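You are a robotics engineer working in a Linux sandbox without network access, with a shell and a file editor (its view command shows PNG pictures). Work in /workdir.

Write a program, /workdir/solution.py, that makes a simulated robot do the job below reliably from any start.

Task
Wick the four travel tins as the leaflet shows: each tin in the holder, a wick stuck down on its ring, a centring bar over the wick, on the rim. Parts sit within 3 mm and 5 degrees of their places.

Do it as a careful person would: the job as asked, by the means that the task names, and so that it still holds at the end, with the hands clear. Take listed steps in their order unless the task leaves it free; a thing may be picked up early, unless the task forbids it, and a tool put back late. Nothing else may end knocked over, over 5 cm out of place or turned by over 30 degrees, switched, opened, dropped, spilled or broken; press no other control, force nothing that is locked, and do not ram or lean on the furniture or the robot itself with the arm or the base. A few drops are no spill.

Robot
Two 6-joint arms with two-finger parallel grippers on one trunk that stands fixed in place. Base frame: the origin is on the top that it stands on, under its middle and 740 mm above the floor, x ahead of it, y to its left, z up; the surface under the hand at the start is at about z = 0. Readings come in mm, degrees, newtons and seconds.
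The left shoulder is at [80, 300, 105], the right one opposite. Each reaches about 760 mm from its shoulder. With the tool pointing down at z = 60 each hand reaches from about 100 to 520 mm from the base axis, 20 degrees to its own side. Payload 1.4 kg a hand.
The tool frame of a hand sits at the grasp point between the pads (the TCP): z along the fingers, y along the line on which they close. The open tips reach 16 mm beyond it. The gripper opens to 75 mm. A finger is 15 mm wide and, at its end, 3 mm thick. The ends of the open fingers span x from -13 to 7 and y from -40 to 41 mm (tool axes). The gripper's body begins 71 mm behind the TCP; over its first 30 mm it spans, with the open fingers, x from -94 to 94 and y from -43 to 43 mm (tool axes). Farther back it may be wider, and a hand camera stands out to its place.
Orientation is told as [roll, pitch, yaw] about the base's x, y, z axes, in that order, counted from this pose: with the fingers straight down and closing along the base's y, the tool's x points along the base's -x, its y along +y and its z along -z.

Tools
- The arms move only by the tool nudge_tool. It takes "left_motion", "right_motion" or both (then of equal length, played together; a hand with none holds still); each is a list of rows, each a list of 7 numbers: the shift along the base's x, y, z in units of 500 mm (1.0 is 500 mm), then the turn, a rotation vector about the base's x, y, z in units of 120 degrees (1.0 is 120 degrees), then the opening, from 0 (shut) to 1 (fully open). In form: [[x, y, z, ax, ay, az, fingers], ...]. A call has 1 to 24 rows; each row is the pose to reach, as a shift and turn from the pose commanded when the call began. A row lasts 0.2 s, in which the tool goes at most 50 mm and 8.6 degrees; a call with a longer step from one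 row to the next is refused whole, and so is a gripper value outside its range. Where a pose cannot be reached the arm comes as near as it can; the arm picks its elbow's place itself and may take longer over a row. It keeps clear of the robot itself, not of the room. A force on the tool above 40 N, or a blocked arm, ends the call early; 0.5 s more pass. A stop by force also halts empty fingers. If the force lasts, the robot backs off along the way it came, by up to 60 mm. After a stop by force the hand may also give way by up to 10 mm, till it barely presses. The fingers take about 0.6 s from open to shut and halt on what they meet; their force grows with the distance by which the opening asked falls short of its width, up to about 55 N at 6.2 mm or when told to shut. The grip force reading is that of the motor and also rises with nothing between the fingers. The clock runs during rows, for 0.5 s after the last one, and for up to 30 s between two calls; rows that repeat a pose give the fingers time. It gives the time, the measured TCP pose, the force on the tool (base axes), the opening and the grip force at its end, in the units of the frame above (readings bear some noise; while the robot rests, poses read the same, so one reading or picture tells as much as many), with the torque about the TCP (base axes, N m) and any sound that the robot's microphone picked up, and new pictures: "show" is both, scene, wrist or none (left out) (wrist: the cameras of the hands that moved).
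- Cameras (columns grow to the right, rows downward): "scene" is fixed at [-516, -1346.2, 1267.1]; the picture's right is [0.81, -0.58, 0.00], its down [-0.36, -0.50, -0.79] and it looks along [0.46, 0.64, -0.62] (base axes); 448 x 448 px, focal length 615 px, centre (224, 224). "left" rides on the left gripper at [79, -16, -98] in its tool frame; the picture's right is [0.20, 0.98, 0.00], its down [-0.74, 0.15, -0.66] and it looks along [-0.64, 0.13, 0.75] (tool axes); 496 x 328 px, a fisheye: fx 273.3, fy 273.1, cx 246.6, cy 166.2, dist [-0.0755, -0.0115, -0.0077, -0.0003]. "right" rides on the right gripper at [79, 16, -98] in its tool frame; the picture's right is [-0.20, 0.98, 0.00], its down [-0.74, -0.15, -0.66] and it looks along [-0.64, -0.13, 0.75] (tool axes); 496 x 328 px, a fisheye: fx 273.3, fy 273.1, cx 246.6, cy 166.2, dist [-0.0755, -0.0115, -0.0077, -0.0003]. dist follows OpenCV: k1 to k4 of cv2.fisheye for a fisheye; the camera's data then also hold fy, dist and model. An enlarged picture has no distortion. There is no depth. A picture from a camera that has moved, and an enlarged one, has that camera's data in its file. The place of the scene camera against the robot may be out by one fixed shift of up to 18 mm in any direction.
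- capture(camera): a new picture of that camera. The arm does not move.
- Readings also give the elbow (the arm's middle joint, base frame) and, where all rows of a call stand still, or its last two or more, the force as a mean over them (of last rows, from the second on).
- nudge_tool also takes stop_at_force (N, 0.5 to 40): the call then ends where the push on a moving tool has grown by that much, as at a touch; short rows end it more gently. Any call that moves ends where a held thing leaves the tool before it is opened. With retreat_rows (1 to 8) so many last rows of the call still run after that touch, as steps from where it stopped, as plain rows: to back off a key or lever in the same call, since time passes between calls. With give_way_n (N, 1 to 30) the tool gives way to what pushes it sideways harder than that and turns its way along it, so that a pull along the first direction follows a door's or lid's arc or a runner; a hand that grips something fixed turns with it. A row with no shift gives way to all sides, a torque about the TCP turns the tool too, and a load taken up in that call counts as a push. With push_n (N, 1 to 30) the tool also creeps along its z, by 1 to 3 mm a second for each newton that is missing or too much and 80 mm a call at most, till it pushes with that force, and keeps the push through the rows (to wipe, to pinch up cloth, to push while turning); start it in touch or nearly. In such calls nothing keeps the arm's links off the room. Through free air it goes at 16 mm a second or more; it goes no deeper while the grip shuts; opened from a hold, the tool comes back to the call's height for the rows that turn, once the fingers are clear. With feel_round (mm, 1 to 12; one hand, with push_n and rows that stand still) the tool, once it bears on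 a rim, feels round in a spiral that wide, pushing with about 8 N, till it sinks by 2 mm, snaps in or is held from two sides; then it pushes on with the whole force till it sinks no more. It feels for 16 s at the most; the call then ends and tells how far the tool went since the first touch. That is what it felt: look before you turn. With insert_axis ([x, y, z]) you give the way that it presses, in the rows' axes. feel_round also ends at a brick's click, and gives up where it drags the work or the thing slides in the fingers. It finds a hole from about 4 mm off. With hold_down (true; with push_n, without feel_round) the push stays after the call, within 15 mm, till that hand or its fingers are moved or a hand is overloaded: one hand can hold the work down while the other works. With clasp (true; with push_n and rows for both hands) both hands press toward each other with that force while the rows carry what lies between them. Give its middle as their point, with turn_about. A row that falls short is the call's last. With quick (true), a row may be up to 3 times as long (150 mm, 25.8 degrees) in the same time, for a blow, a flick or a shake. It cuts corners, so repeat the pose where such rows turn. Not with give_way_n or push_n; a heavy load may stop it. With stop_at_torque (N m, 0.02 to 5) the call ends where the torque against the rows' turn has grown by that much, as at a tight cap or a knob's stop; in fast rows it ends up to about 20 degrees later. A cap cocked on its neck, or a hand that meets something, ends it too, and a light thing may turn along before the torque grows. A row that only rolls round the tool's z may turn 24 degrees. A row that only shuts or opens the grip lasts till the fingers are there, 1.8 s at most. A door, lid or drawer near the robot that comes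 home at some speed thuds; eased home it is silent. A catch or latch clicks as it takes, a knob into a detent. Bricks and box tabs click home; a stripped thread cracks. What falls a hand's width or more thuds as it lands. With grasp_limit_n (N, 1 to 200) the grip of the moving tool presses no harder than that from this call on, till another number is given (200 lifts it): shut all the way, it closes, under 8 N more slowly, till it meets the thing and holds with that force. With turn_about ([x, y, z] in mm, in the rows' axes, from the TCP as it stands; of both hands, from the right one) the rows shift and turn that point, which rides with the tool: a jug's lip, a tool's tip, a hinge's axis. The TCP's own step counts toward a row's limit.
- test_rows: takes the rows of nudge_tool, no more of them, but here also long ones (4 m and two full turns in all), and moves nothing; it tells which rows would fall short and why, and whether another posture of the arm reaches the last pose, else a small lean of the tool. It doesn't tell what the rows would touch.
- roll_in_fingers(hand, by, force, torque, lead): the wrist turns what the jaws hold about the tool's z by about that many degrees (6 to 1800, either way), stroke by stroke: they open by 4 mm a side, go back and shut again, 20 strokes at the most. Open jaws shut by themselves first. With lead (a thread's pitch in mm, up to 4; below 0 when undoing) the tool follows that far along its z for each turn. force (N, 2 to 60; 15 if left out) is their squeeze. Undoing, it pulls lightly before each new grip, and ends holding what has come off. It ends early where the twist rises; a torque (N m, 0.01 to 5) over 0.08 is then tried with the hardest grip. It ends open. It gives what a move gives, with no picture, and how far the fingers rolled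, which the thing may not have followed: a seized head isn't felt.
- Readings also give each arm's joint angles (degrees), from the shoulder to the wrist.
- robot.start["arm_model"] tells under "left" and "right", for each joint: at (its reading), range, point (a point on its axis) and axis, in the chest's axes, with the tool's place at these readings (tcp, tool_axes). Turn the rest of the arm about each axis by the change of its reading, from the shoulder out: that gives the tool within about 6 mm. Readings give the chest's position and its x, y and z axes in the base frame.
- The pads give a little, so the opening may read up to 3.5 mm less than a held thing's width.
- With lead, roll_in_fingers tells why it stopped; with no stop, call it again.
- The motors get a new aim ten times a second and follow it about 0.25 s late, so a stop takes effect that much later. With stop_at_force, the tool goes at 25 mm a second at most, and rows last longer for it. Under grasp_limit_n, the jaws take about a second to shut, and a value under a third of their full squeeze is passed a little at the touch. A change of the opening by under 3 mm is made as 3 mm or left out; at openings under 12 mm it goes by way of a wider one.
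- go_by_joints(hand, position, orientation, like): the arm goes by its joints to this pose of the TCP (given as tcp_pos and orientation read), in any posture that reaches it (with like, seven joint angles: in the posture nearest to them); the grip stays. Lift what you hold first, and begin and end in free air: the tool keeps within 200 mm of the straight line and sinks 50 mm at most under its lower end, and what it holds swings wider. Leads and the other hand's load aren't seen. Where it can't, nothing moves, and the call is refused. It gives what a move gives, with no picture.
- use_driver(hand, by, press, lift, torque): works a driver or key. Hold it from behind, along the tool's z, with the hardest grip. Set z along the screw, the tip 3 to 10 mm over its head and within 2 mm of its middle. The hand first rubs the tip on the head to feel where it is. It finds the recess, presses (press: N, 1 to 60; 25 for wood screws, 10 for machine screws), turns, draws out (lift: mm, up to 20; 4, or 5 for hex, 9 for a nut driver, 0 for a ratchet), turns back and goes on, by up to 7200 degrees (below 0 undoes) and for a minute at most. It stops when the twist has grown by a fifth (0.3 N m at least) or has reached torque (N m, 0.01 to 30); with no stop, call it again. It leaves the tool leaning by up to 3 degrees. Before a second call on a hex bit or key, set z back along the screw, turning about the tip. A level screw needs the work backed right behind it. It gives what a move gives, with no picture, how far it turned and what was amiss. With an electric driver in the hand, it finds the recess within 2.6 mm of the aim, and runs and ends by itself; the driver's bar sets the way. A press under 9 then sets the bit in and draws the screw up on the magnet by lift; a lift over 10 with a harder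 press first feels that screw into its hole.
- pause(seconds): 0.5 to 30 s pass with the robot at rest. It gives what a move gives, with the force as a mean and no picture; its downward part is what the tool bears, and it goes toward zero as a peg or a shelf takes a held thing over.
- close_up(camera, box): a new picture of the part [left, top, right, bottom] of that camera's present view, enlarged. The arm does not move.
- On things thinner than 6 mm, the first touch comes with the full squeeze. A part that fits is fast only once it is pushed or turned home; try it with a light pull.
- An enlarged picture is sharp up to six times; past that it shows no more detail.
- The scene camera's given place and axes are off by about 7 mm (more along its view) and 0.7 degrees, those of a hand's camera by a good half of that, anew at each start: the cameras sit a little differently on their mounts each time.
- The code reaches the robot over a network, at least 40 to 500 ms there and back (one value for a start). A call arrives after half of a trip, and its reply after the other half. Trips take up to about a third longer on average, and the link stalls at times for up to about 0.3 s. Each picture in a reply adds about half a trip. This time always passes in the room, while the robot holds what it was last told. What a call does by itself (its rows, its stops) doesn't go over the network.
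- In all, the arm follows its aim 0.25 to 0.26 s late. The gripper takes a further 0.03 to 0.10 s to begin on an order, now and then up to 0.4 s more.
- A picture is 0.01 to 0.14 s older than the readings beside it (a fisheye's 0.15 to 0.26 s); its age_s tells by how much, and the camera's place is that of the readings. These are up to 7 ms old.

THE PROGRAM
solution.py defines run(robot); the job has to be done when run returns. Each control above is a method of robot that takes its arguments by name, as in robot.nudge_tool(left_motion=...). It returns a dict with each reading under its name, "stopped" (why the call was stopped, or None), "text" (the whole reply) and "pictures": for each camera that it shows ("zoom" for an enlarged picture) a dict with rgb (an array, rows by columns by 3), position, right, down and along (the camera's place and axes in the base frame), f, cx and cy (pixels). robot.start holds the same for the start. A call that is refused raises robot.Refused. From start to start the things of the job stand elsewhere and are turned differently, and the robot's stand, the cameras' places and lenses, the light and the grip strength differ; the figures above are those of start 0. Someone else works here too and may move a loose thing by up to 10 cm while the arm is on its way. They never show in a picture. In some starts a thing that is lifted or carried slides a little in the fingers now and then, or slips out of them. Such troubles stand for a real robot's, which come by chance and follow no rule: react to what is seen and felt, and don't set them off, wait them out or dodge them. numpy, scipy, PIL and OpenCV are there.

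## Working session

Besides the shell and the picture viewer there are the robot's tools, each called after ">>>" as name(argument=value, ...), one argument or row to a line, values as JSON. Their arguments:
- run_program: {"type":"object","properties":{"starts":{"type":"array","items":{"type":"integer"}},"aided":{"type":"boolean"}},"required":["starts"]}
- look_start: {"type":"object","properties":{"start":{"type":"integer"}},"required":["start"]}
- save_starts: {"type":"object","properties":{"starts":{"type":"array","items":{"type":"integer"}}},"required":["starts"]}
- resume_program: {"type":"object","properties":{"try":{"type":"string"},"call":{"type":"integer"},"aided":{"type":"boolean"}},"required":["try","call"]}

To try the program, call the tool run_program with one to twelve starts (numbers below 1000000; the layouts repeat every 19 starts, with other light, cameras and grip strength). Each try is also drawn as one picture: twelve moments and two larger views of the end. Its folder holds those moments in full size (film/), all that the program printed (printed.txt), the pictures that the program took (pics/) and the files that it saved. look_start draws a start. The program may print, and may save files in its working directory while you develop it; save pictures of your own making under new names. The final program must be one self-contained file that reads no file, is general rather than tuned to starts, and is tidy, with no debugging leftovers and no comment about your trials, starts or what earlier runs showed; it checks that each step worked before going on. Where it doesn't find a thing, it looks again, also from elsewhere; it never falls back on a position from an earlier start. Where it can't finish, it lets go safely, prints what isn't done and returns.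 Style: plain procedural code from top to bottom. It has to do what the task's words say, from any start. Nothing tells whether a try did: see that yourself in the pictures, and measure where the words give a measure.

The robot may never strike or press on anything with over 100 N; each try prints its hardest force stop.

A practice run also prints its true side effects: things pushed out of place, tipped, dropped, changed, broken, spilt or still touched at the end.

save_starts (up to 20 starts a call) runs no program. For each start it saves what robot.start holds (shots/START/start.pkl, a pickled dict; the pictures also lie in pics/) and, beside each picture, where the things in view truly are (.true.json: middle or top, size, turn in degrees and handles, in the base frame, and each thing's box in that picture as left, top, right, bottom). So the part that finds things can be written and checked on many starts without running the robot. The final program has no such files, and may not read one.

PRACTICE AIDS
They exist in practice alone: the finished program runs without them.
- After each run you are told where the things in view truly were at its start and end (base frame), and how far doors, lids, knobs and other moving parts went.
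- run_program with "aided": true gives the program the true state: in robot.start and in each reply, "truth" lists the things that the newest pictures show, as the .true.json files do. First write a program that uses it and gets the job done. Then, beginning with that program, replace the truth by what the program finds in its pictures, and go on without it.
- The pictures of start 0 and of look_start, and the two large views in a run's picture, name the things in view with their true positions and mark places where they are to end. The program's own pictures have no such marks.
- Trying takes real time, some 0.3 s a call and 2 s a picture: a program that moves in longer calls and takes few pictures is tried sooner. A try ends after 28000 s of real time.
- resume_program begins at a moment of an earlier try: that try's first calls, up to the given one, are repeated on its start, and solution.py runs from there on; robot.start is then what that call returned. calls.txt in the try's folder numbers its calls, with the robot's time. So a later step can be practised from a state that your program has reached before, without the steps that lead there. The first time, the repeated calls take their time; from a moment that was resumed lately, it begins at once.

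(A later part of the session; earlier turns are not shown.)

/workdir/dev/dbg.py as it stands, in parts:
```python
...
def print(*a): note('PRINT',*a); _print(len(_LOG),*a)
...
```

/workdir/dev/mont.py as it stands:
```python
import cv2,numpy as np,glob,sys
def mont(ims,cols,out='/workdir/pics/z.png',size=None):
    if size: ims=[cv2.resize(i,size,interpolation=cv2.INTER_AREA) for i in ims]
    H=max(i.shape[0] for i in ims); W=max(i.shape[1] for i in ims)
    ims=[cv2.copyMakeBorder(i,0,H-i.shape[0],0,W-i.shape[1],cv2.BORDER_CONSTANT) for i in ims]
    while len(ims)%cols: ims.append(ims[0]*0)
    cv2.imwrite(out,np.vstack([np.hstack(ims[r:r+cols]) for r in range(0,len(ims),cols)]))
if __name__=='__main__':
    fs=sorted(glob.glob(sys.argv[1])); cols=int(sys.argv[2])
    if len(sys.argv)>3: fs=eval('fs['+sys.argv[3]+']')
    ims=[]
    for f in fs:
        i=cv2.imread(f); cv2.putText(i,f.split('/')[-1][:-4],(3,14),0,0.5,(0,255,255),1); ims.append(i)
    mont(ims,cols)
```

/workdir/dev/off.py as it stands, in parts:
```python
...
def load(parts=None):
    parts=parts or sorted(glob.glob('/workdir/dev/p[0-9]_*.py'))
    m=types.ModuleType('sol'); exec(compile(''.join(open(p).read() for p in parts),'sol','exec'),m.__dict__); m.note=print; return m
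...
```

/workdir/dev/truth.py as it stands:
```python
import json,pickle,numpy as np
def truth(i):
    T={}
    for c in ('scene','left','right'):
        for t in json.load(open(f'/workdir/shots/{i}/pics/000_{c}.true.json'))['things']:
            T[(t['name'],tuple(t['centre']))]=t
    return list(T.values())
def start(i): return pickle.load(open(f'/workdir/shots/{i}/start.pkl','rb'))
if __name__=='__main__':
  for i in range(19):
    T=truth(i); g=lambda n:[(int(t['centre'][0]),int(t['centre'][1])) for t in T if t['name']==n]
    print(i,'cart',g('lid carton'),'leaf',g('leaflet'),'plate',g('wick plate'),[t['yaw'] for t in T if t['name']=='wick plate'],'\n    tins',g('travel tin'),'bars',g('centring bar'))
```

>>> run_program(
  starts=[19,21,22,24,25,26,28,30],
  aided=true,
)

```text
start 19: the program ran to its end; ended at 574 s after 394 calls; force stops 0; side effects: none; picture: runs/015_start19/film.png
truly, at the start (base frame, mm): travel tin middle [214.0, 223.0, 19.0], turned -63.0 degrees; tabbed wick middle [441.0, -93.0, 51.0], turned 92.0 degrees; centring bar middle [459.0, -623.0, 11.0], turned 170.0 degrees; travel tin middle [413.0, 194.0, 19.0], turned -127.0 degrees; tabbed wick middle [442.0, -141.0, 51.0], turned 92.0 degrees; centring bar middle [238.0, -425.0, 11.0], turned 106.0 degrees; travel tin middle [340.0, 74.0, 19.0], turned -80.0 degrees; tabbed wick middle [444.0, -189.0, 51.0], turned 92.0 degrees; centring bar middle [336.0, -545.0, 11.0], turned 11.0 degrees; travel tin middle [149.0, -71.0, 19.0], turned 65.0 degrees; tabbed wick middle [445.0, -237.0, 51.0], turned 92.0 degrees; centring bar middle [397.0, -415.0, 11.0], turned -85.0 degrees; wick plate middle [438.0, -166.0, 3.0], turned -88.0 degrees; leaflet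 middle [585.0, -175.0, 133.0], turned -90.0 degrees; wick spool middle [630.0, 325.0, 40.0], turned 90.0 degrees; lid carton middle [630.0, -655.0, 40.0], turned -97.0 degrees
truly, at the end (base frame, mm): travel tin middle [320.0, -41.0, 25.0], turned -107.0 degrees; tabbed wick middle [320.0, -310.0, 55.0], turned 33.0 degrees; centring bar middle [319.0, -309.0, 48.0], turned -180.0 degrees; travel tin middle [320.0, -129.0, 25.0], turned -172.0 degrees; tabbed wick middle [320.0, -220.0, 55.0], turned 48.0 degrees; centring bar middle [320.0, -129.0, 48.0], turned 180.0 degrees; travel tin middle [320.0, -220.0, 25.0], turned -113.0 degrees; tabbed wick middle [320.0, -129.0, 55.0], turned 59.0 degrees; centring bar middle [321.0, -41.0, 48.0], turned 0.0 degrees; travel tin middle [319.0, -310.0, 25.0], turned -10.0 degrees; tabbed wick middle [321.0, -40.0, 55.0], turned 133.0 degrees; centring bar middle [321.0, -219.0, 48.0], turned 0.0 degrees; mould tube middle [340.0, 810.0, 45.0], turned 90.0 degrees; mould tube middle [340.0, 880.0, 45.0], turned 90.0 degrees; mould tube middle [408.0, 845.0, 45.0], turned 90.0 degrees
320 Trying again: the bar slipped out of the fingers.
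336 Trying again: the bar is not where it was.
clock 573.4 calls 394 views 109 cpu 57

start 21: the program ran to its end; ended at 485 s after 391 calls; force stops 0; side effects: none; picture: runs/015_start21/film.png
truly, at the start (base frame, mm): travel tin middle [142.0, -25.0, 19.0], turned 116.0 degrees; tabbed wick middle [461.0, -101.0, 51.0], turned 95.0 degrees; centring bar middle [439.0, -406.0, 11.0], turned 82.0 degrees; travel tin middle [443.0, 40.0, 19.0], turned -58.0 degrees; tabbed wick middle [466.0, -149.0, 51.0], turned 95.0 degrees; centring bar middle [458.0, -318.0, 11.0], turned -16.0 degrees; travel tin middle [362.0, 157.0, 19.0], turned -124.0 degrees; tabbed wick middle [470.0, -197.0, 51.0], turned 95.0 degrees; centring bar middle [415.0, -572.0, 11.0], turned -53.0 degrees; travel tin middle [534.0, 152.0, 19.0], turned 80.0 degrees; tabbed wick middle [474.0, -245.0, 51.0], turned 95.0 degrees; centring bar middle [156.0, -571.0, 11.0], turned 93.0 degrees; wick plate middle [463.0, -174.0, 3.0], turned -85.0 degrees; wick spool middle [630.0, 325.0, 40.0], turned 90.0 degrees; leaflet middle [619.0, -175.0, 133.0], turned -90.0 degrees; lid carton middle [630.0, -655.0, 40.0], turned -97.0 degrees
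truly, at the end (base frame, mm): travel tin middle [319.0, -310.0, 25.0], turned 26.0 degrees; tabbed wick middle [319.0, -131.0, 55.0], turned 57.0 degrees; centring bar middle [318.0, -130.0, 48.0], turned -180.0 degrees; travel tin middle [319.0, -130.0, 25.0], turned -103.0 degrees; tabbed wick middle [319.0, -310.0, 55.0], turned 34.0 degrees; centring bar middle [320.0, -310.0, 48.0], turned 1.0 degrees; travel tin middle [319.0, -220.0, 25.0], turned -169.0 degrees; tabbed wick middle [319.0, -221.0, 55.0], turned 47.0 degrees; centring bar middle [318.0, -221.0, 48.0], turned 1.0 degrees; travel tin middle [320.0, -40.0, 25.0], turned 36.0 degrees; tabbed wick middle [319.0, -40.0, 55.0], turned 136.0 degrees; centring bar middle [319.0, -41.0, 48.0], turned -180.0 degrees
69 Trying again: the tin is not between the fingers.
clock 484.6 calls 391 views 104 cpu 54

start 22: the program ran to its end; ended at 591 s after 364 calls; force stops 0; side effects: none; picture: runs/015_start22/film.png
truly, at the start (base frame, mm): travel tin middle [349.0, 197.0, 19.0], turned -94.0 degrees; tabbed wick middle [471.0, -111.0, 51.0], turned 73.0 degrees; centring bar middle [454.0, -626.0, 11.0], turned -78.0 degrees; travel tin middle [126.0, -88.0, 19.0], turned -22.0 degrees; tabbed wick middle [457.0, -157.0, 51.0], turned 73.0 degrees; centring bar middle [465.0, -442.0, 11.0], turned 84.0 degrees; travel tin middle [327.0, 79.0, 19.0], turned -89.0 degrees; tabbed wick middle [443.0, -203.0, 51.0], turned 73.0 degrees; centring bar middle [225.0, -546.0, 11.0], turned -54.0 degrees; travel tin middle [243.0, 105.0, 19.0], turned 100.0 degrees; tabbed wick middle [428.0, -249.0, 51.0], turned 73.0 degrees; centring bar middle [310.0, -598.0, 11.0],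 turned 4.0 degrees; wick plate middle [445.0, -179.0, 3.0], turned -107.0 degrees; wick spool middle [630.0, 325.0, 40.0], turned 90.0 degrees; leaflet middle [619.0, -175.0, 133.0], turned -90.0 degrees; lid carton middle [630.0, -655.0, 40.0], turned -97.0 degrees
truly, at the end (base frame, mm): travel tin middle [321.0, -40.0, 25.0], turned -126.0 degrees; tabbed wick middle [319.0, -130.0, 55.0], turned 24.0 degrees; centring bar middle [320.0, -310.0, 48.0], turned 0.0 degrees; travel tin middle [319.0, -130.0, 25.0], turned -8.0 degrees; tabbed wick middle [321.0, -41.0, 55.0], turned 72.0 degrees; centring bar middle [319.0, -132.0, 48.0], turned -180.0 degrees; travel tin middle [320.0, -311.0, 25.0], turned -120.0 degrees; tabbed wick middle [319.0, -311.0, 55.0], turned 26.0 degrees; centring bar middle [321.0, -41.0, 48.0], turned 0.0 degrees; travel tin middle [319.0, -220.0, 25.0], turned 56.0 degrees; tabbed wick middle [319.0, -220.0, 55.0], turned 42.0 degrees; centring bar middle [319.0, -220.0, 48.0], turned 0.0 degrees; mould tube middle [340.0, 810.0, 45.0], turned 90.0 degrees; mould tube middle [408.0, 845.0, 45.0], turned 90.0 degrees; wick plate middle [445.0, -178.0, 3.0], turned -107.0 degrees
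65 Trying again: the tin is not where it was.
clock 590.6 calls 364 views 103 cpu 54

start 24: the program ran to its end; ended at 536 s after 394 calls; force stops 0; side effects: none; picture: runs/015_start24/film.png
truly, at the start (base frame, mm): travel tin middle [507.0, 197.0, 19.0], turned -133.0 degrees; tabbed wick middle [454.0, -31.0, 51.0], turned 99.0 degrees; centring bar middle [356.0, -536.0, 11.0], turned -172.0 degrees; travel tin middle [427.0, 106.0, 19.0], turned -81.0 degrees; tabbed wick middle [462.0, -79.0, 51.0], turned 99.0 degrees; centring bar middle [421.0, -677.0, 11.0], turned -102.0 degrees; travel tin middle [314.0, 166.0, 19.0], turned -156.0 degrees; tabbed wick middle [470.0, -126.0, 51.0], turned 99.0 degrees; centring bar middle [281.0, -639.0, 11.0], turned 112.0 degrees; travel tin middle [212.0, -8.0, 19.0], turned -19.0 degrees; tabbed wick middle [478.0, -173.0, 51.0], turned 99.0 degrees; centring bar middle [440.0, -403.0, 11.0], turned 126.0 degrees; wick plate middle [461.0, -103.0, 3.0], turned -81.0 degrees; wick spool middle [630.0, 325.0, 40.0], turned 90.0 degrees; leaflet middle [619.0, -175.0, 133.0], turned -90.0 degrees; lid carton middle [630.0, -655.0, 40.0], turned -97.0 degrees
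truly, at the end (base frame, mm): travel tin middle [320.0, -130.0, 25.0], turned 176.0 degrees; tabbed wick middle [319.0, -130.0, 55.0], turned 79.0 degrees; centring bar middle [318.0, -310.0, 48.0], turned 180.0 degrees; travel tin middle [321.0, -39.0, 25.0], turned -113.0 degrees; tabbed wick middle [321.0, -220.0, 55.0], turned 72.0 degrees; centring bar middle [320.0, -39.0, 48.0], turned 1.0 degrees; travel tin middle [320.0, -220.0, 25.0], turned -172.0 degrees; tabbed wick middle [319.0, -311.0, 55.0], turned 31.0 degrees; centring bar middle [320.0, -221.0, 48.0], turned -180.0 degrees; travel tin middle [320.0, -311.0, 25.0], turned -79.0 degrees; tabbed wick middle [321.0, -39.0, 55.0], turned 150.0 degrees; centring bar middle [319.0, -129.0, 48.0], turned 180.0 degrees
clock 535.5 calls 394 views 106 cpu 55

start 25: the program ran to its end; ended at 475 s after 381 calls; force stops 0; side effects: none; picture: runs/015_start25/film.png
truly, at the start (base frame, mm): travel tin middle [336.0, 178.0, 19.0], turned -39.0 degrees; tabbed wick middle [470.0, -112.0, 51.0], turned 83.0 degrees; centring bar middle [352.0, -635.0, 11.0], turned 111.0 degrees; travel tin middle [557.0, 160.0, 19.0], turned 62.0 degrees; tabbed wick middle [464.0, -160.0, 51.0], turned 83.0 degrees; centring bar middle [251.0, -643.0, 11.0], turned -173.0 degrees; travel tin middle [452.0, 1.0, 19.0], turned -73.0 degrees; tabbed wick middle [459.0, -208.0, 51.0], turned 83.0 degrees; centring bar middle [337.0, -465.0, 11.0], turned 140.0 degrees; travel tin middle [204.0, -19.0, 19.0], turned 85.0 degrees; tabbed wick middle [453.0, -255.0, 51.0], turned 83.0 degrees; centring bar middle [508.0, -525.0, 11.0], turned 12.0 degrees; wick plate middle [457.0, -183.0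, 3.0], turned -97.0 degrees; wick spool middle [630.0, 325.0, 40.0], turned 90.0 degrees; leaflet middle [619.0, -175.0, 133.0], turned -90.0 degrees; lid carton middle [630.0, -655.0, 40.0], turned -97.0 degrees
truly, at the end (base frame, mm): travel tin middle [320.0, -39.0, 25.0], turned -69.0 degrees; tabbed wick middle [321.0, -130.0, 55.0], turned 52.0 degrees; centring bar middle [320.0, -129.0, 48.0], turned -180.0 degrees; travel tin middle [320.0, -130.0, 25.0], turned 17.0 degrees; tabbed wick middle [320.0, -40.0, 55.0], turned 82.0 degrees; centring bar middle [319.0, -39.0, 48.0], turned 180.0 degrees; travel tin middle [320.0, -310.0, 25.0], turned -148.0 degrees; tabbed wick middle [319.0, -221.0, 55.0], turned 38.0 degrees; centring bar middle [319.0, -220.0, 48.0], turned -180.0 degrees; travel tin middle [320.0, -221.0, 25.0], turned 40.0 degrees; tabbed wick middle [320.0, -310.0, 55.0], turned 29.0 degrees; centring bar middle [319.0, -311.0, 48.0], turned 0.0 degrees
clock 474.7 calls 381 views 103 cpu 54

start 26: the program ran to its end; ended at 485 s after 384 calls; force stops 0; side effects: none; picture: runs/015_start26/film.png
truly, at the start (base frame, mm): travel tin middle [197.0, -82.0, 19.0], turned 67.0 degrees; tabbed wick middle [469.0, -95.0, 51.0], turned 89.0 degrees; centring bar middle [487.0, -450.0, 11.0], turned 77.0 degrees; travel tin middle [407.0, 151.0, 19.0], turned 50.0 degrees; tabbed wick middle [468.0, -143.0, 51.0], turned 89.0 degrees; centring bar middle [351.0, -430.0, 11.0], turned 173.0 degrees; travel tin middle [415.0, 50.0, 19.0], turned 6.0 degrees; tabbed wick middle [467.0, -191.0, 51.0], turned 89.0 degrees; centring bar middle [405.0, -531.0, 11.0], turned -165.0 degrees; travel tin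 middle [410.0, 261.0, 19.0], turned 39.0 degrees; tabbed wick middle [466.0, -239.0, 51.0], turned 89.0 degrees; centring bar middle [171.0, -208.0, 11.0], turned -42.0 degrees; wick plate middle [463.0, -167.0, 3.0], turned -91.0 degrees; leaflet middle [619.0, -175.0, 133.0], turned -90.0 degrees; wick spool middle [630.0, 325.0, 40.0], turned 90.0 degrees; lid carton middle [630.0, -655.0, 40.0], turned -97.0 degrees
truly, at the end (base frame, mm): travel tin middle [319.0, -310.0, 25.0], turned 7.0 degrees; tabbed wick middle [320.0, -309.0, 55.0], turned 28.0 degrees; centring bar middle [320.0, -40.0, 48.0], turned -180.0 degrees; travel tin middle [321.0, -130.0, 25.0], turned 19.0 degrees; tabbed wick middle [321.0, -130.0, 55.0], turned 48.0 degrees; centring bar middle [319.0, -309.0, 48.0], turned -180.0 degrees; travel tin middle [320.0, -221.0, 25.0], turned 11.0 degrees; tabbed wick middle [320.0, -221.0, 55.0], turned 44.0 degrees; centring bar middle [321.0, -222.0, 48.0], turned 180.0 degrees; travel tin middle [321.0, -40.0, 25.0], turned -21.0 degrees; tabbed wick middle [321.0, -40.0, 55.0], turned 138.0 degrees; centring bar middle [322.0, -131.0, 48.0], turned 0.0 degrees
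130 Trying again: the tin slipped out of the fingers.
clock 485.2 calls 384 views 110 cpu 57

start 28: the program ran to its end; ended at 433 s after 344 calls; force stops 0; side effects: none; picture: runs/015_start28/film.png
truly, at the start (base frame, mm): travel tin middle [183.0, -130.0, 19.0], turned 104.0 degrees; tabbed wick middle [434.0, -92.0, 51.0], turned 98.0 degrees; centring bar middle [271.0, -563.0, 11.0], turned 55.0 degrees; travel tin middle [174.0, 213.0, 19.0], turned 7.0 degrees; tabbed wick middle [440.0, -140.0, 51.0], turned 98.0 degrees; centring bar middle [423.0, -490.0, 11.0], turned 58.0 degrees; travel tin middle [204.0, 68.0, 19.0], turned 69.0 degrees; tabbed wick middle [447.0, -188.0, 51.0], turned 98.0 degrees; centring bar middle [437.0, -362.0, 11.0], turned -127.0 degrees; travel tin middle [313.0, 210.0, 19.0], turned 48.0 degrees; tabbed wick middle [454.0, -235.0, 51.0], turned 98.0 degrees; centring bar middle [178.0, -268.0, 11.0], turned 152.0 degrees; wick plate middle [439.0, -164.0, 3.0], turned -82.0 degrees; leaflet middle [611.0, -181.0, 133.0], turned -89.0 degrees; wick spool middle [630.0, 325.0, 40.0], turned 90.0 degrees; lid carton middle [630.0, -655.0, 40.0], turned -97.0 degrees
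truly, at the end (base frame, mm): travel tin middle [320.0, -221.0, 25.0], turned 71.0 degrees; tabbed wick middle [321.0, -129.0, 55.0], turned 65.0 degrees; centring bar middle [321.0, -131.0, 48.0], turned -180.0 degrees; travel tin middle [320.0, -40.0, 25.0], turned -54.0 degrees; tabbed wick middle [319.0, -220.0, 55.0], turned 51.0 degrees; centring bar middle [320.0, -221.0, 48.0], turned 0.0 degrees; travel tin middle [319.0, -310.0, 25.0], turned -9.0 degrees; tabbed wick middle [320.0, -41.0, 55.0], turned 76.0 degrees; centring bar middle [320.0, -39.0, 48.0], turned -180.0 degrees; travel tin middle [321.0, -130.0, 25.0], turned 18.0 degrees; tabbed wick middle [319.0, -310.0, 55.0], turned 98.0 degrees; centring bar middle [318.0, -310.0, 48.0], turned -180.0 degrees
clock 432.8 calls 344 views 98 cpu 52

start 30: the program ran to its end; ended at 471 s after 359 calls; force stops 0; side effects: none; picture: runs/015_start30/film.png
truly, at the start (base frame, mm): travel tin middle [136.0, 73.0, 19.0], turned -114.0 degrees; tabbed wick middle [470.0, -57.0, 51.0], turned 79.0 degrees; centring bar middle [339.0, -458.0, 11.0], turned 171.0 degrees; travel tin middle [557.0, 113.0, 19.0], turned -158.0 degrees; tabbed wick middle [461.0, -104.0, 51.0], turned 79.0 degrees; centring bar middle [222.0, -436.0, 11.0], turned -151.0 degrees; travel tin middle [360.0, 175.0, 19.0], turned -170.0 degrees; tabbed wick middle [451.0, -151.0, 51.0], turned 79.0 degrees; centring bar middle [434.0, -312.0, 11.0], turned 33.0 degrees; travel tin middle [240.0, 57.0, 19.0], turned 56.0 degrees; tabbed wick middle [442.0, -198.0, 51.0], turned 79.0 degrees; centring bar middle [364.0, -579.0, 11.0], turned 78.0 degrees; wick plate middle [451.0, -127.0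, 3.0], turned -101.0 degrees; leaflet middle [619.0, -175.0, 133.0], turned -90.0 degrees; wick spool middle [630.0, 325.0, 40.0], turned 90.0 degrees; lid carton middle [630.0, -655.0, 40.0], turned -97.0 degrees
truly, at the end (base frame, mm): travel tin middle [319.0, -310.0, 25.0], turned 128.0 degrees; tabbed wick middle [319.0, -310.0, 55.0], turned -2.0 degrees; centring bar middle [320.0, -310.0, 48.0], turned -178.0 degrees; travel tin middle [319.0, -130.0, 25.0], turned -172.0 degrees; tabbed wick middle [321.0, -40.0, 55.0], turned 73.0 degrees; centring bar middle [321.0, -41.0, 48.0], turned -180.0 degrees; travel tin middle [320.0, -39.0, 25.0], turned 147.0 degrees; tabbed wick middle [320.0, -219.0, 55.0], turned 57.0 degrees; centring bar middle [319.0, -219.0, 48.0], turned 0.0 degrees; travel tin middle [320.0, -219.0, 25.0], turned -2.0 degrees; tabbed wick middle [319.0, -130.0, 55.0], turned 68.0 degrees; centring bar middle [318.0, -130.0, 48.0], turned -180.0 degrees
clock 471.3 calls 359 views 99 cpu 53
```

```bash
cd /workdir/dev; cat > c11.py <<'E'
from off import *
S={}
for run in sys.argv[1:]:
    D=pickle.load(open(run+'/log.pkl','rb')); st=int(run.split('start')[1]); hc={1:(320,-75),10:(220,125),13:(320,-275)}.get(st%19,(320,-175)); H=D['world']['holder']
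    for r in D['recs']:
        if not r['truth'] or (r['tag']=='aim' and r['args'][0]>30): continue
        R=H[:3,:3]*np.sign(H[0,0]); R[2,2]=1; loc=lambda p:R.T@(p-H[:3,3])+[*hc,0]
        near=lambda nm,p:min([t for t in r['truth'] if nm in t['name']],key=lambda t:np.hypot(*(t['centre'][:2]-p[:2])),default=None)
        k=r['kind']; p=r['pose']; mid=loc(p[:3,3]+p[:3,2]*{'tin':19,'wick':45,'bar':11}[k]); pl=loc(r['place'][:3,3]); t=near({'wick':'tabbed'}.get(k,k),mid)
        if t is None or abs(pl[0]-hc[0])>10: continue
        if k=='tin': ref=np.array([hc[0],hc[1]+(np.round((pl[1]-hc[1])/90+.5)-.5)*90,6])
        else:
            tt=near('tin',pl)
            if tt is None: continue
            ref=np.r_[tt['centre'][:2],{'wick':10,'bar':38}[k]]
        e=(mid-pl)-(np.array(t['centre'])-ref)+[0,0,0.5*(k=='bar')*0]; d=(mid-loc(r['camera'][:3,3]))*[1,1,0]; d/=np.linalg.norm(d)
        S.setdefault((k,r['tag']),[]).append((e@d,np.cross(d,e)[2],e[2]))
        if np.hypot(*e[:2])>2.2: print(run[-7:],r['n'],r['v'],k,r['tag'],e)
for k,v in sorted(S.items()): print(k,len(v),np.mean(v,0),np.std(v,0))
E
python3 c11.py ../runs/015_*; cd ../runs; grep -h -B5 -A7 "slipped" 015_*/notes.txt | cut -c1-210; for t in size_up held tin sits; do echo $t $(grep -h " $t " 015_*/notes.txt | grep -v "PLAN\|PRINT" | awk '{print $5}' | sort -n | head -14); done; grep -c sits 015_*/notes.txt | tr '\n' ' '; grep -h "TEXT\|STOPP" 015_*/notes.txt | cut -c1-200
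```

```text
start24 370 102 bar aim [ 1.92  1.63 -1.19]
start25 358 99 bar aim [3.04 0.2  0.42]
('bar', 'aim') 36 [0.45 0.03 0.58] [1.   0.47 1.26]
('bar', 'sits') 35 [-0.13 -0.06  0.94] [0.46 0.46 0.12]
('tin', 'aim') 37 [0.85 0.22 0.3 ] [0.69 0.41 0.75]
('tin', 'sits') 32 [0.48 0.17 0.05] [0.48 0.51 0.58]
('wick', 'aim') 32 [ 0.08 -0.16 -0.35] [0.67 0.59 0.59]
('wick', 'sits') 32 [ 0.53 -0.18 -0.  ] [0.57 0.44 0.01]
310 v87 t449 sits 0.93 [ 0.5  0.3 -0.2] 0.81 0.28
310 v87 t449 PLAN bar right [ 320. -538.] 0 6 [305. -35.] 3
314 v88 t456 size_up 0.92 [-0.8 -1.   3.9 -0.5  0.3 -1. ]
317 v89 t460 size_up 0.88 [ 0.7 -0.   2.3 -0.4  0.1  0.1]
320 v89 t465 STOPPED stopped in row 3 (right hand): the held thing left the tool; the commanded pose is now the measured one
320 v89 t465 PRINT Trying again: the bar slipped out of the fingers.
333 v93 t482 PLAN bar right [ 436.4 -615.5] 180 17 [ 305. -305.] 0
336 v94 t488 size_up 0 [-5.  -3.2 -0.5 -0.  -0.  -3.9]
336 v94 t488 PRINT Trying again: the bar is not where it was.
345 v98 t501 PLAN bar right [ 386.4 -609.5] 180 11 [ 305. -305.] 0
348 v99 t507 size_up 0.89 [ 2.9 -2.1 -0.4 -0.4 -0.3  2. ]
351 v100 t511 size_up 0.90 [ 1.6  1.   0.4 -0.5 -0.2  0.3]
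358 v101 t521 held 0.78 [-0.5 -0.3  0.9 -0.1 -0.2  0.4]
--
120 v42 t164 size_up 0.98 [ 4.8  6.8  6.7  0.8 -0.2  0. ]
123 v43 t167 size_up 0.83 [-2.5 -4.5 -5.2 -0.3  0.9  0. ]
128 v44 t174 holder [-0.5  0.4 -0.1  0.   0.   0.1]
129 v45 t174 held 0.85 [ 0.1 -0.3  1.3  0.2 -0.1 -2. ]
129 v45 t174 aim 52 [0.6 1.6 1.2 0.5 0.  0. ]
130 v45 t177 PRINT Trying again: the tin slipped out of the fingers.
142 v49 t191 PLAN tin left [406. 156.] 330 17 [ 320. -125.] 2
146 v50 t200 size_up 0.90 [ 1.7 -0.5 -0.9  0.1  1.   0. ]
149 v51 t204 size_up 0.84 [ 0.9 -0.6 -0.9 -0.2  0.4 -0. ]
153 v52 t210 holder [ 0.8  0.4 -0.1  0.  -0.   0.1]
154 v53 t210 held 0.79 [-0.2  0.7 -0.4 -0.1  0.1  0.8]
154 v53 t210 aim 52 [-1.5  1.1  0.6 -0.3  0.3 -0. ]
156 v54 t213 holder [ 0.8 -0.3  0.1 -0.  -0.   0.1]
size_up 0 0 0 0.65 0.74 0.77 0.78 0.78 0.79 0.80 0.81 0.81 0.82 0.83
held stopped 0.35 0.54 0.56 0.63 0.65 0.68 0.68 0.69 0.69 0.69 0.70 0.70 0.70
tin 0.68 0.68 0.71 0.75 0.75 0.76 0.77 0.77 0.77 0.78 0.78 0.79 0.79 0.80
sits 0.74 0.74 0.76 0.77 0.78 0.78 0.78 0.78 0.78 0.78 0.78 0.79 0.81 0.81
015_start19/notes.txt:12 015_start21/notes.txt:12 015_start22/notes.txt:12 015_start24/notes.txt:13 015_start25/notes.txt:14 015_start26/notes.txt:12 015_start28/notes.txt:12 015_start30/notes.txt:12 320 v89 t465 STOPPED stopped in row 3 (right hand): the held thing left the tool; the commanded pose is now the measured one
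```

```bash
cd /workdir/dev; wc -l p*.py dbg.py; cat p1_base.py
```

```text
  401 p1_base.py
  219 p2_edges.py
  111 p3_find.py
  109 p4_measure.py
  216 p5_plan.py
  330 p6_steps.py
   35 dbg.py
 1421 total
import cv2
import numpy as np
from scipy.ndimage import distance_transform_edt, gaussian_filter, map_coordinates
from scipy.optimize import linear_sum_assignment
from scipy.spatial.transform import Rotation

# Sizes of the parts, in mm.
HOLDER_TOP, POCKET_FLOOR, POCKET_RADIUS, POCKET_PITCH = 16.0, 6.0, 29.6, 90.0
TIN_RADIUS, TIN_HEIGHT, TIN_FLOOR, RING_INSIDE, RING_OUTSIDE = 29.25, 37.6, 4.0, 8.6, 10.05
WICK_LENGTH, WICK_RADIUS, TAB_RADIUS, TAB_TOP, PLATE_TOP = 90.0, 1.5, 7.5, 2.0, 6.0
BAR_HEIGHT, HUB_RADIUS, HOLE_RADIUS, ARM_LENGTH, ARM_HALF_WIDTH, ARM_TOP, LIP_DEPTH = 22.0, 9.0, 2.4, 35.5, 7.0, 9.0, 6.0

HANDS = ("left", "right")
JOINTS = [0, 1, 3, 4, 5, 6]
TOOL_DOWN = np.diag([-1.0, 1.0, -1.0])
FINGERTIP = (6.0, 39.0, 14.6)

WORLD = {}
ARMS = {}


class Setback(Exception):
    """A step did not work out."""


# ---------------------------------------------------------------- geometry

def turn(vector):
    """Rotation matrix of a rotation vector in degrees."""
    return Rotation.from_rotvec(vector, degrees=True).as_matrix()


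def turn_vector(matrix):
    return Rotation.from_matrix(matrix).as_rotvec(degrees=True)


def frame(position=(0, 0, 0), rotation=None):
    pose = np.eye(4)
    pose[:3, 3] = position
    if rotation is not None:
        pose[:3, :3] = rotation
    return pose


def inverse(pose):
    return frame(-pose[:3, :3].T @ pose[:3, 3], pose[:3, :3].T)


def apply(pose, points):
    return np.asarray(points, float) @ pose[:3, :3].T + pose[:3, 3]


def nudged(pose, change):
    """The pose shifted by change[:3] and turned about its own origin by change[3:6]."""
    return frame(pose[:3, 3] + change[:3], turn(change[3:6]) @ pose[:3, :3])


def shifted(pose, shift):
    return frame(pose[:3, 3] + shift, pose[:3, :3])


def difference(pose, other):
    """The change that leads from other to pose."""
    return np.r_[pose[:3, 3] - other[:3, 3], turn_vector(pose[:3, :3] @ other[:3, :3].T)]


def tool_pose(position, heading, tilt):
    """Fingers down, closing across the heading, their tips swung towards it by tilt."""
    return frame(position, turn([0, 0, heading]) @ turn([0, -tilt, 0]) @ TOOL_DOWN)


def wrap(angle, period=360.0):
    return (angle + period / 2) % period - period / 2


def bearing(vector):
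    return np.degrees(np.arctan2(vector[1], vector[0]))


def unit(vector):
    return vector / (np.linalg.norm(vector, axis=-1, keepdims=True) + 1e-12)


def squared_up(matrix):
    left, _, right = np.linalg.svd(matrix)
    return left @ right


# ---------------------------------------------------------------- the arms

def set_up_arm(hand):
    start = WORLD["robot"].start
    model = start["arm_model"][hand]
    chest = np.array(start["chest position"])
    side = 1.0 if hand == "right" else -1.0
    mount = squared_up([[-0.203 * side, -0.7385, -0.643], [0.9792, -0.153 * side, -0.1332 * side], [0, -0.6567, 0.7542]])
    points = np.array(model["point"])[JOINTS] + chest
    ARMS[hand] = {
        "at": np.array(model["at"])[JOINTS],
        "range": np.array(model["range"])[JOINTS],
        "points": points,
        "axes": unit(np.array(model["axis"])[JOINTS]),
        "tool": frame(model["tcp"] + chest, squared_up(np.array(model["tool_axes"]).T)),
        "base": points[0, :2],
        "nominal mount": frame([79, 16.3 * side, -98], mount),
        "mount": frame([79, 16.3 * side, -98], mount),
        "errors": USUAL_ERRORS,
        "spread": np.diag(ERROR_SIZES ** 2),
        "views": [],
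        "opening": 1.0,
        "held": None,
        "parked": False,
    }


def forward(hand, angles):
    """Tool poses, joint axes and joint points for rows of joint angles."""
    arm = ARMS[hand]
    angles = np.atleast_2d(angles)
    poses = np.tile(np.eye(4), (len(angles), 1, 1))
    axes, points = [], []
    for axis, point, change in zip(arm["axes"], arm["points"], (angles - arm["at"]).T):
        axes.append(poses[:, :3, :3] @ axis)
        points.append(poses[:, :3, :3] @ point + poses[:, :3, 3])
        step = np.tile(np.eye(4), (len(angles), 1, 1))
        step[:, :3, :3] = turn(change[:, None] * axis)
        step[:, :3, 3] = point - step[:, :3, :3] @ point
        poses = poses @ step
    return poses @ arm["tool"], np.stack(axes, 1), np.stack(points, 1)


def joint_angles(hand, poses):
    """Joint angles for tool poses, and whether they reach them."""
    arm = ARMS[hand]
    poses = np.asarray(poses).reshape(-1, 4, 4)
    wrist = poses[:, :3, 3] + poses[:, :3, :3] @ [-44, 0, -166]
    around = np.degrees(np.arctan2(wrist[:, 1] - arm["base"][1], wrist[:, 0] - arm["base"][0]))
    heading = np.degrees(np.arctan2(-poses[:, 0, 1], poses[:, 1, 1]))
    angles = np.tile([0.0, 20, 90, 60, 90, 0], (len(poses), 1))
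    angles[:, 0] = around * arm["axes"][0, 2]
    angles[:, 5] = wrap(heading - around) * np.sign(arm["axes"][0, 2]) * -1
    for _ in range(14):
        reached, axes, points = forward(hand, angles)
        twist = np.radians(turn_vector(poses[:, :3, :3] @ reached[:, :3, :3].transpose(0, 2, 1)))
        miss = np.c_[poses[:, :3, 3] - reached[:, :3, 3], 200 * twist]
        rates = np.concatenate([np.cross(axes, reached[:, None, :3, 3] - points), 200 * axes], 2)
        step = np.degrees(np.linalg.solve(rates @ rates.transpose(0, 2, 1) + 20 * np.eye(6), rates @ miss[..., None])[..., 0])
        angles += step / np.maximum(1, np.abs(step).max(1, keepdims=True) / 25)
        angles[:, 2] = np.maximum(angles[:, 2], 12)
    return angles, np.linalg.norm(miss, axis=1) < 1


def read_pose(hand):
    now = WORLD["now"]
    rotation = Rotation.from_euler("xyz", now[hand + "_orientation"], degrees=True).as_matrix()
    return frame(now[hand + "_tcp_pos"], rotation @ TOOL_DOWN)


def read_angles(hand):
    return np.array(WORLD["now"][hand + "_joint angles"])[JOINTS]


# The readings' errors: six joint offsets, three joints' sag, the arm's place and the camera's.
ERROR_SIZES = np.array([1.0, 1.0, 1.0, 3.0, 2.5, 4.0, 0.15, 0.25, 0.4,
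                        20.0, 20.0, 3.0, 0.1, 0.15, 2.5, 4.0, 4.0, 4.0, 0.25, 0.25, 0.25])
USUAL_ERRORS = np.r_[np.zeros(6), 0.05, 0.1, 0.4, np.zeros(12)]
VIEW_SCATTER = np.array([0.7, 0.7, 0.5, 0.12, 0.12, 0.15])


def joint_offsets(hand, angles, errors):
    """By how much the joints truly stand off their readings."""
    poses, axes, points = forward(hand, angles)
    weights = [(points[:, 1] + points[:, 2]) / 2, (points[:, 2] + points[:, 3]) / 2, points[:, 4],
               poses[:, :3, 3] + poses[:, :3, :3] @ [-40, 0, -120]]
    offsets = np.tile(errors[:6], (len(poses), 1))
    for joint in (1, 2, 3):
        for centre, mass in list(zip(weights, (1.2, 1.0, 0.6, 0.8)))[joint - 1:]:
            moment = np.cross(centre - points[:, joint], [0, 0, -0.00981 * mass])
            offsets[:, joint] += errors[5 + joint] * (moment * axes[:, joint]).sum(1)
    return offsets


def base_shift(hand, errors):
    base = frame([*ARMS[hand]["base"], 0])
    return nudged(base, errors[9:15]) @ inverse(base)


def correction(hand, angles, errors):
    """The transforms that take the read tool pose to the true one, for rows of joint angles."""
    return true_poses(hand, angles, errors) @ np.linalg.inv(forward(hand, angles)[0])


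def camera_mount(hand, errors):
    return nudged(ARMS[hand]["nominal mount"], errors[15:21])


def true_pose(hand):
    return correction(hand, read_angles(hand), ARMS[hand]["errors"])[0] @ read_pose(hand)


def true_poses(hand, angles, errors):
    return base_shift(hand, errors) @ forward(hand, angles + joint_offsets(hand, angles, errors))[0]


def base_of(hand):
    return apply(base_shift(hand, ARMS[hand]["errors"]), [*ARMS[hand]["base"], 0])


def posture(hand, poses):
    """Joint readings for true tool poses, and for each the degrees left to the nearest joint limit."""
    arm = ARMS[hand]
    angles, reached = joint_angles(hand, inverse(base_shift(hand, arm["errors"])) @ poses)
    angles -= joint_offsets(hand, angles, arm["errors"])
    margin = np.minimum(angles - arm["range"][:, 0], arm["range"][:, 1] - angles)
    margin[:, 2] = np.minimum(margin[:, 2], (angles[:, 2] - 22) / 2)
    return angles, np.where(reached, margin.min(1), -30)


def reading_for(hand, pose):
    """What the tool's pose has to read for the tool to be at this true pose."""
    return inverse(correction(hand, posture(hand, pose)[0], ARMS[hand]["errors"])[0]) @ pose


def model_cameras(hand, views, errors):
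    angles = np.array([view["angles"] for view in views])
    return correction(hand, angles, errors) @ np.array([view["read"] for view in views]) @ camera_mount(hand, errors)


def camera_rates(hand, views):
    """The modelled camera poses of the views, and how they change with each of the errors."""
    errors = ARMS[hand]["errors"]
    cameras = model_cameras(hand, views, errors)
    rates = np.zeros((len(views), 6, len(errors)))
    for k in range(len(errors)):
        moved = model_cameras(hand, views, errors + 0.01 * np.eye(len(errors))[k])
        rates[:, :3, k] = (moved[:, :3, 3] - cameras[:, :3, 3]) / 0.01
        rates[:, 3:, k] = turn_vector(moved[:, :3, :3] @ cameras[:, :3, :3].transpose(0, 2, 1)) / 0.01
    return cameras, rates


def calibrate(hand):
    """Fit the arm's errors to all views in which the holder told where the camera was."""
    arm = ARMS[hand]
    for _ in range(3):
        normal = np.diag(ERROR_SIZES ** -2.0)
        pull = normal @ (USUAL_ERRORS - arm["errors"])
        if arm["views"]:
            for view, camera, rates in zip(arm["views"], *camera_rates(hand, arm["views"])):
                weight = np.linalg.inv(view["spread"] + np.diag(VIEW_SCATTER ** 2))
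                miss = difference(view["camera"], camera)
                weight = weight / (1 + (miss @ weight @ miss / 30 if view.get("used") else 0))
                normal += rates.T @ weight @ rates
                pull += rates.T @ weight @ miss
                view["used"] = True
        if "tips" in arm:
            def tip_places(errors):
                return apply(inverse(camera_mount(hand, errors)), fingertips()).ravel()
            rates = np.array([tip_places(arm["errors"] + step) - tip_places(arm["errors"] - step)
                              for step in 0.01 * np.eye(len(pull))]).T / 0.02
            normal += rates.T @ rates / 0.1
            pull += rates.T @ (arm["tips"].ravel() - tip_places(arm["errors"])) / 0.1
        arm["spread"] = np.linalg.inv(normal)
        arm["errors"] = arm["errors"] + arm["spread"] @ pull
    arm["mount"] = camera_mount(hand, arm["errors"])


def fingertips():
    return np.array([FINGERTIP, FINGERTIP]) * [[1, -1, 1], [1, 1, 1]]


def call(name, **arguments):
    """Use one of the robot's controls and keep its readings."""
    reply = getattr(WORLD["robot"], name)(**arguments)
    if "left_tcp_pos" in reply:
        WORLD["now"] = reply
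    return reply


def play(hand, readings, **options):
    """One call that takes the tool's reading through these poses, from the one it has."""
    here = read_pose(hand)
    rows = [[*(change[:3] / 500), *(change[3:] / 120), ARMS[hand]["opening"]]
            for change in (difference(reading, here) for reading in readings)]
    reply = call("nudge_tool", **{hand + "_motion": np.round(rows, 6).tolist()}, **options)
    held = ARMS[hand]["held"]
    if held:
        held["pose"] = true_pose(hand) @ held["grip"]
        if not grips(hand, held["kind"]):
            ARMS[hand]["held"] = None
            raise Setback(f"the {held['kind']} slipped out of the fingers")
    if reply["stopped"] and "stop_at_force" not in options:
        raise Setback(f"the {hand} hand was stopped on its way")
    return reply


def grips(hand, kind):
    """Whether the fingers stand as far apart as they do on such a thing."""
    least, most = KINDS[kind]["width"]
    return least < WORLD["now"][hand + "_opening"] < most


def between(start, goal, step):
    """Poses on the straight way to the goal, at most step mm and 7 degrees apart."""
    change = difference(goal, start)
    count = int(max(1, np.ceil(np.linalg.norm(change[:3]) / step), np.ceil(np.linalg.norm(change[3:]) / 7)))
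    return [nudged(start, change * (k + 1) / count) for k in range(count)]


def follow(hand, readings, **options):
    while True:
        reply = play(hand, readings[:14], **options)
        readings = readings[14:]
        if reply["stopped"] or not len(readings):
            return reply


def move(hand, goal, step=30, **options):
    """Go straight to a true pose."""
    return follow(hand, between(read_pose(hand), reading_for(hand, goal), step), **options)


def settle(hand, goal, within=0.8):
    """Go to a true pose, and make up for what the soft joints fall short."""
    for _ in range(4):
        miss = difference(goal, true_pose(hand))
        if np.linalg.norm(miss * [1, 1, 0.4, 1, 1, 0.6]) < within:
            return
        move(hand, goal)


def set_fingers(hand, width, **options):
    if ARMS[hand]["opening"] != width / 75:
        ARMS[hand]["opening"] = width / 75
        play(hand, [read_pose(hand)] * 2, **options)


# ---------------------------------------------------------------- pictures

def pixels(view, points):
    """Where points given in the camera's frame lie in the picture."""
    x, y, z = np.moveaxis(np.asarray(points, float), -1, 0)
    if view.get("model") == "fisheye":
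        radius = np.hypot(x, y) + 1e-9
        angle = np.minimum(np.arctan2(radius, z), 1.3)
        scale = angle * np.polyval([*view["dist"][::-1], 1], angle ** 2) / radius
    else:
        scale = 1 / np.maximum(z, 1e-3)
    return np.stack([view["cx"] + view["f"] * scale * x, view["cy"] + view.get("fy", view["f"]) * scale * y], -1)


def project(view, points):
    return pixels(view, apply(inverse(view["camera"]), points))


def rays(view, places):
    """Unit directions in the camera's frame through places of the picture."""
    flat = (np.asarray(places, float) - [view["cx"], view["cy"]]) / [view["f"], view.get("fy", view["f"])]
    if view.get("model") != "fisheye":
        return unit(np.concatenate([flat, np.ones_like(flat[..., :1])], -1))
    bent = angle = np.linalg.norm(flat, axis=-1, keepdims=True)
    for _ in range(8):
        angle = np.minimum(bent / np.polyval([*view["dist"][::-1], 1], angle ** 2), 1.3)
    return np.concatenate([np.sin(angle) * unit(flat), np.cos(angle)], -1)


def on_level(view, places, height):
    """The points at this height that the places of the picture show."""
    camera = view["camera"]
    ways = rays(view, places) @ camera[:3, :3].T
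    return camera[:3, 3] + ways * (height - camera[2, 3]) / np.minimum(ways[..., 2:], -0.02)


def sample(image, places):
    return map_coordinates(image, [places[..., 1] - 0.5, places[..., 0] - 0.5], order=1, mode="nearest")


def in_picture(view, places, border=0):
    height, width = view["rgb"].shape[:2]
    return ((places > border) & (places < [width - border, height - border])).all(-1)


def as_view(hand, picture):
    view = dict(picture, hand=hand, angles=read_angles(hand), read=read_pose(hand), opening=WORLD["now"][hand + "_opening"])
    view["camera"] = true_pose(hand) @ ARMS[hand]["mount"]
    view["image"] = gaussian_filter(picture["rgb"].astype(np.float32), (0.6, 0.6, 0))
    return view


def look(hand):
    return as_view(hand, call("capture", camera=hand)["pictures"][hand])


def look_closer(hand, points, border=8):
    """An enlarged picture that holds these points."""
    lens = WORLD["robot"].start["pictures"][hand]
    size = np.array(lens["rgb"].shape[1::-1])
    places = pixels(lens, apply(inverse(true_pose(hand) @ ARMS[hand]["mount"]), points))
    half = np.clip(np.ptp(places, axis=0).max() / 2 + border, 42, size[1] / 2 - 1)
    middle = np.clip((places.min(0) + places.max(0)) / 2, half, size - half)
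    box = [int(value) for value in np.r_[middle - half, middle + half]]
    return as_view(hand, call("close_up", camera=hand, box=box)["pictures"]["zoom"])
```

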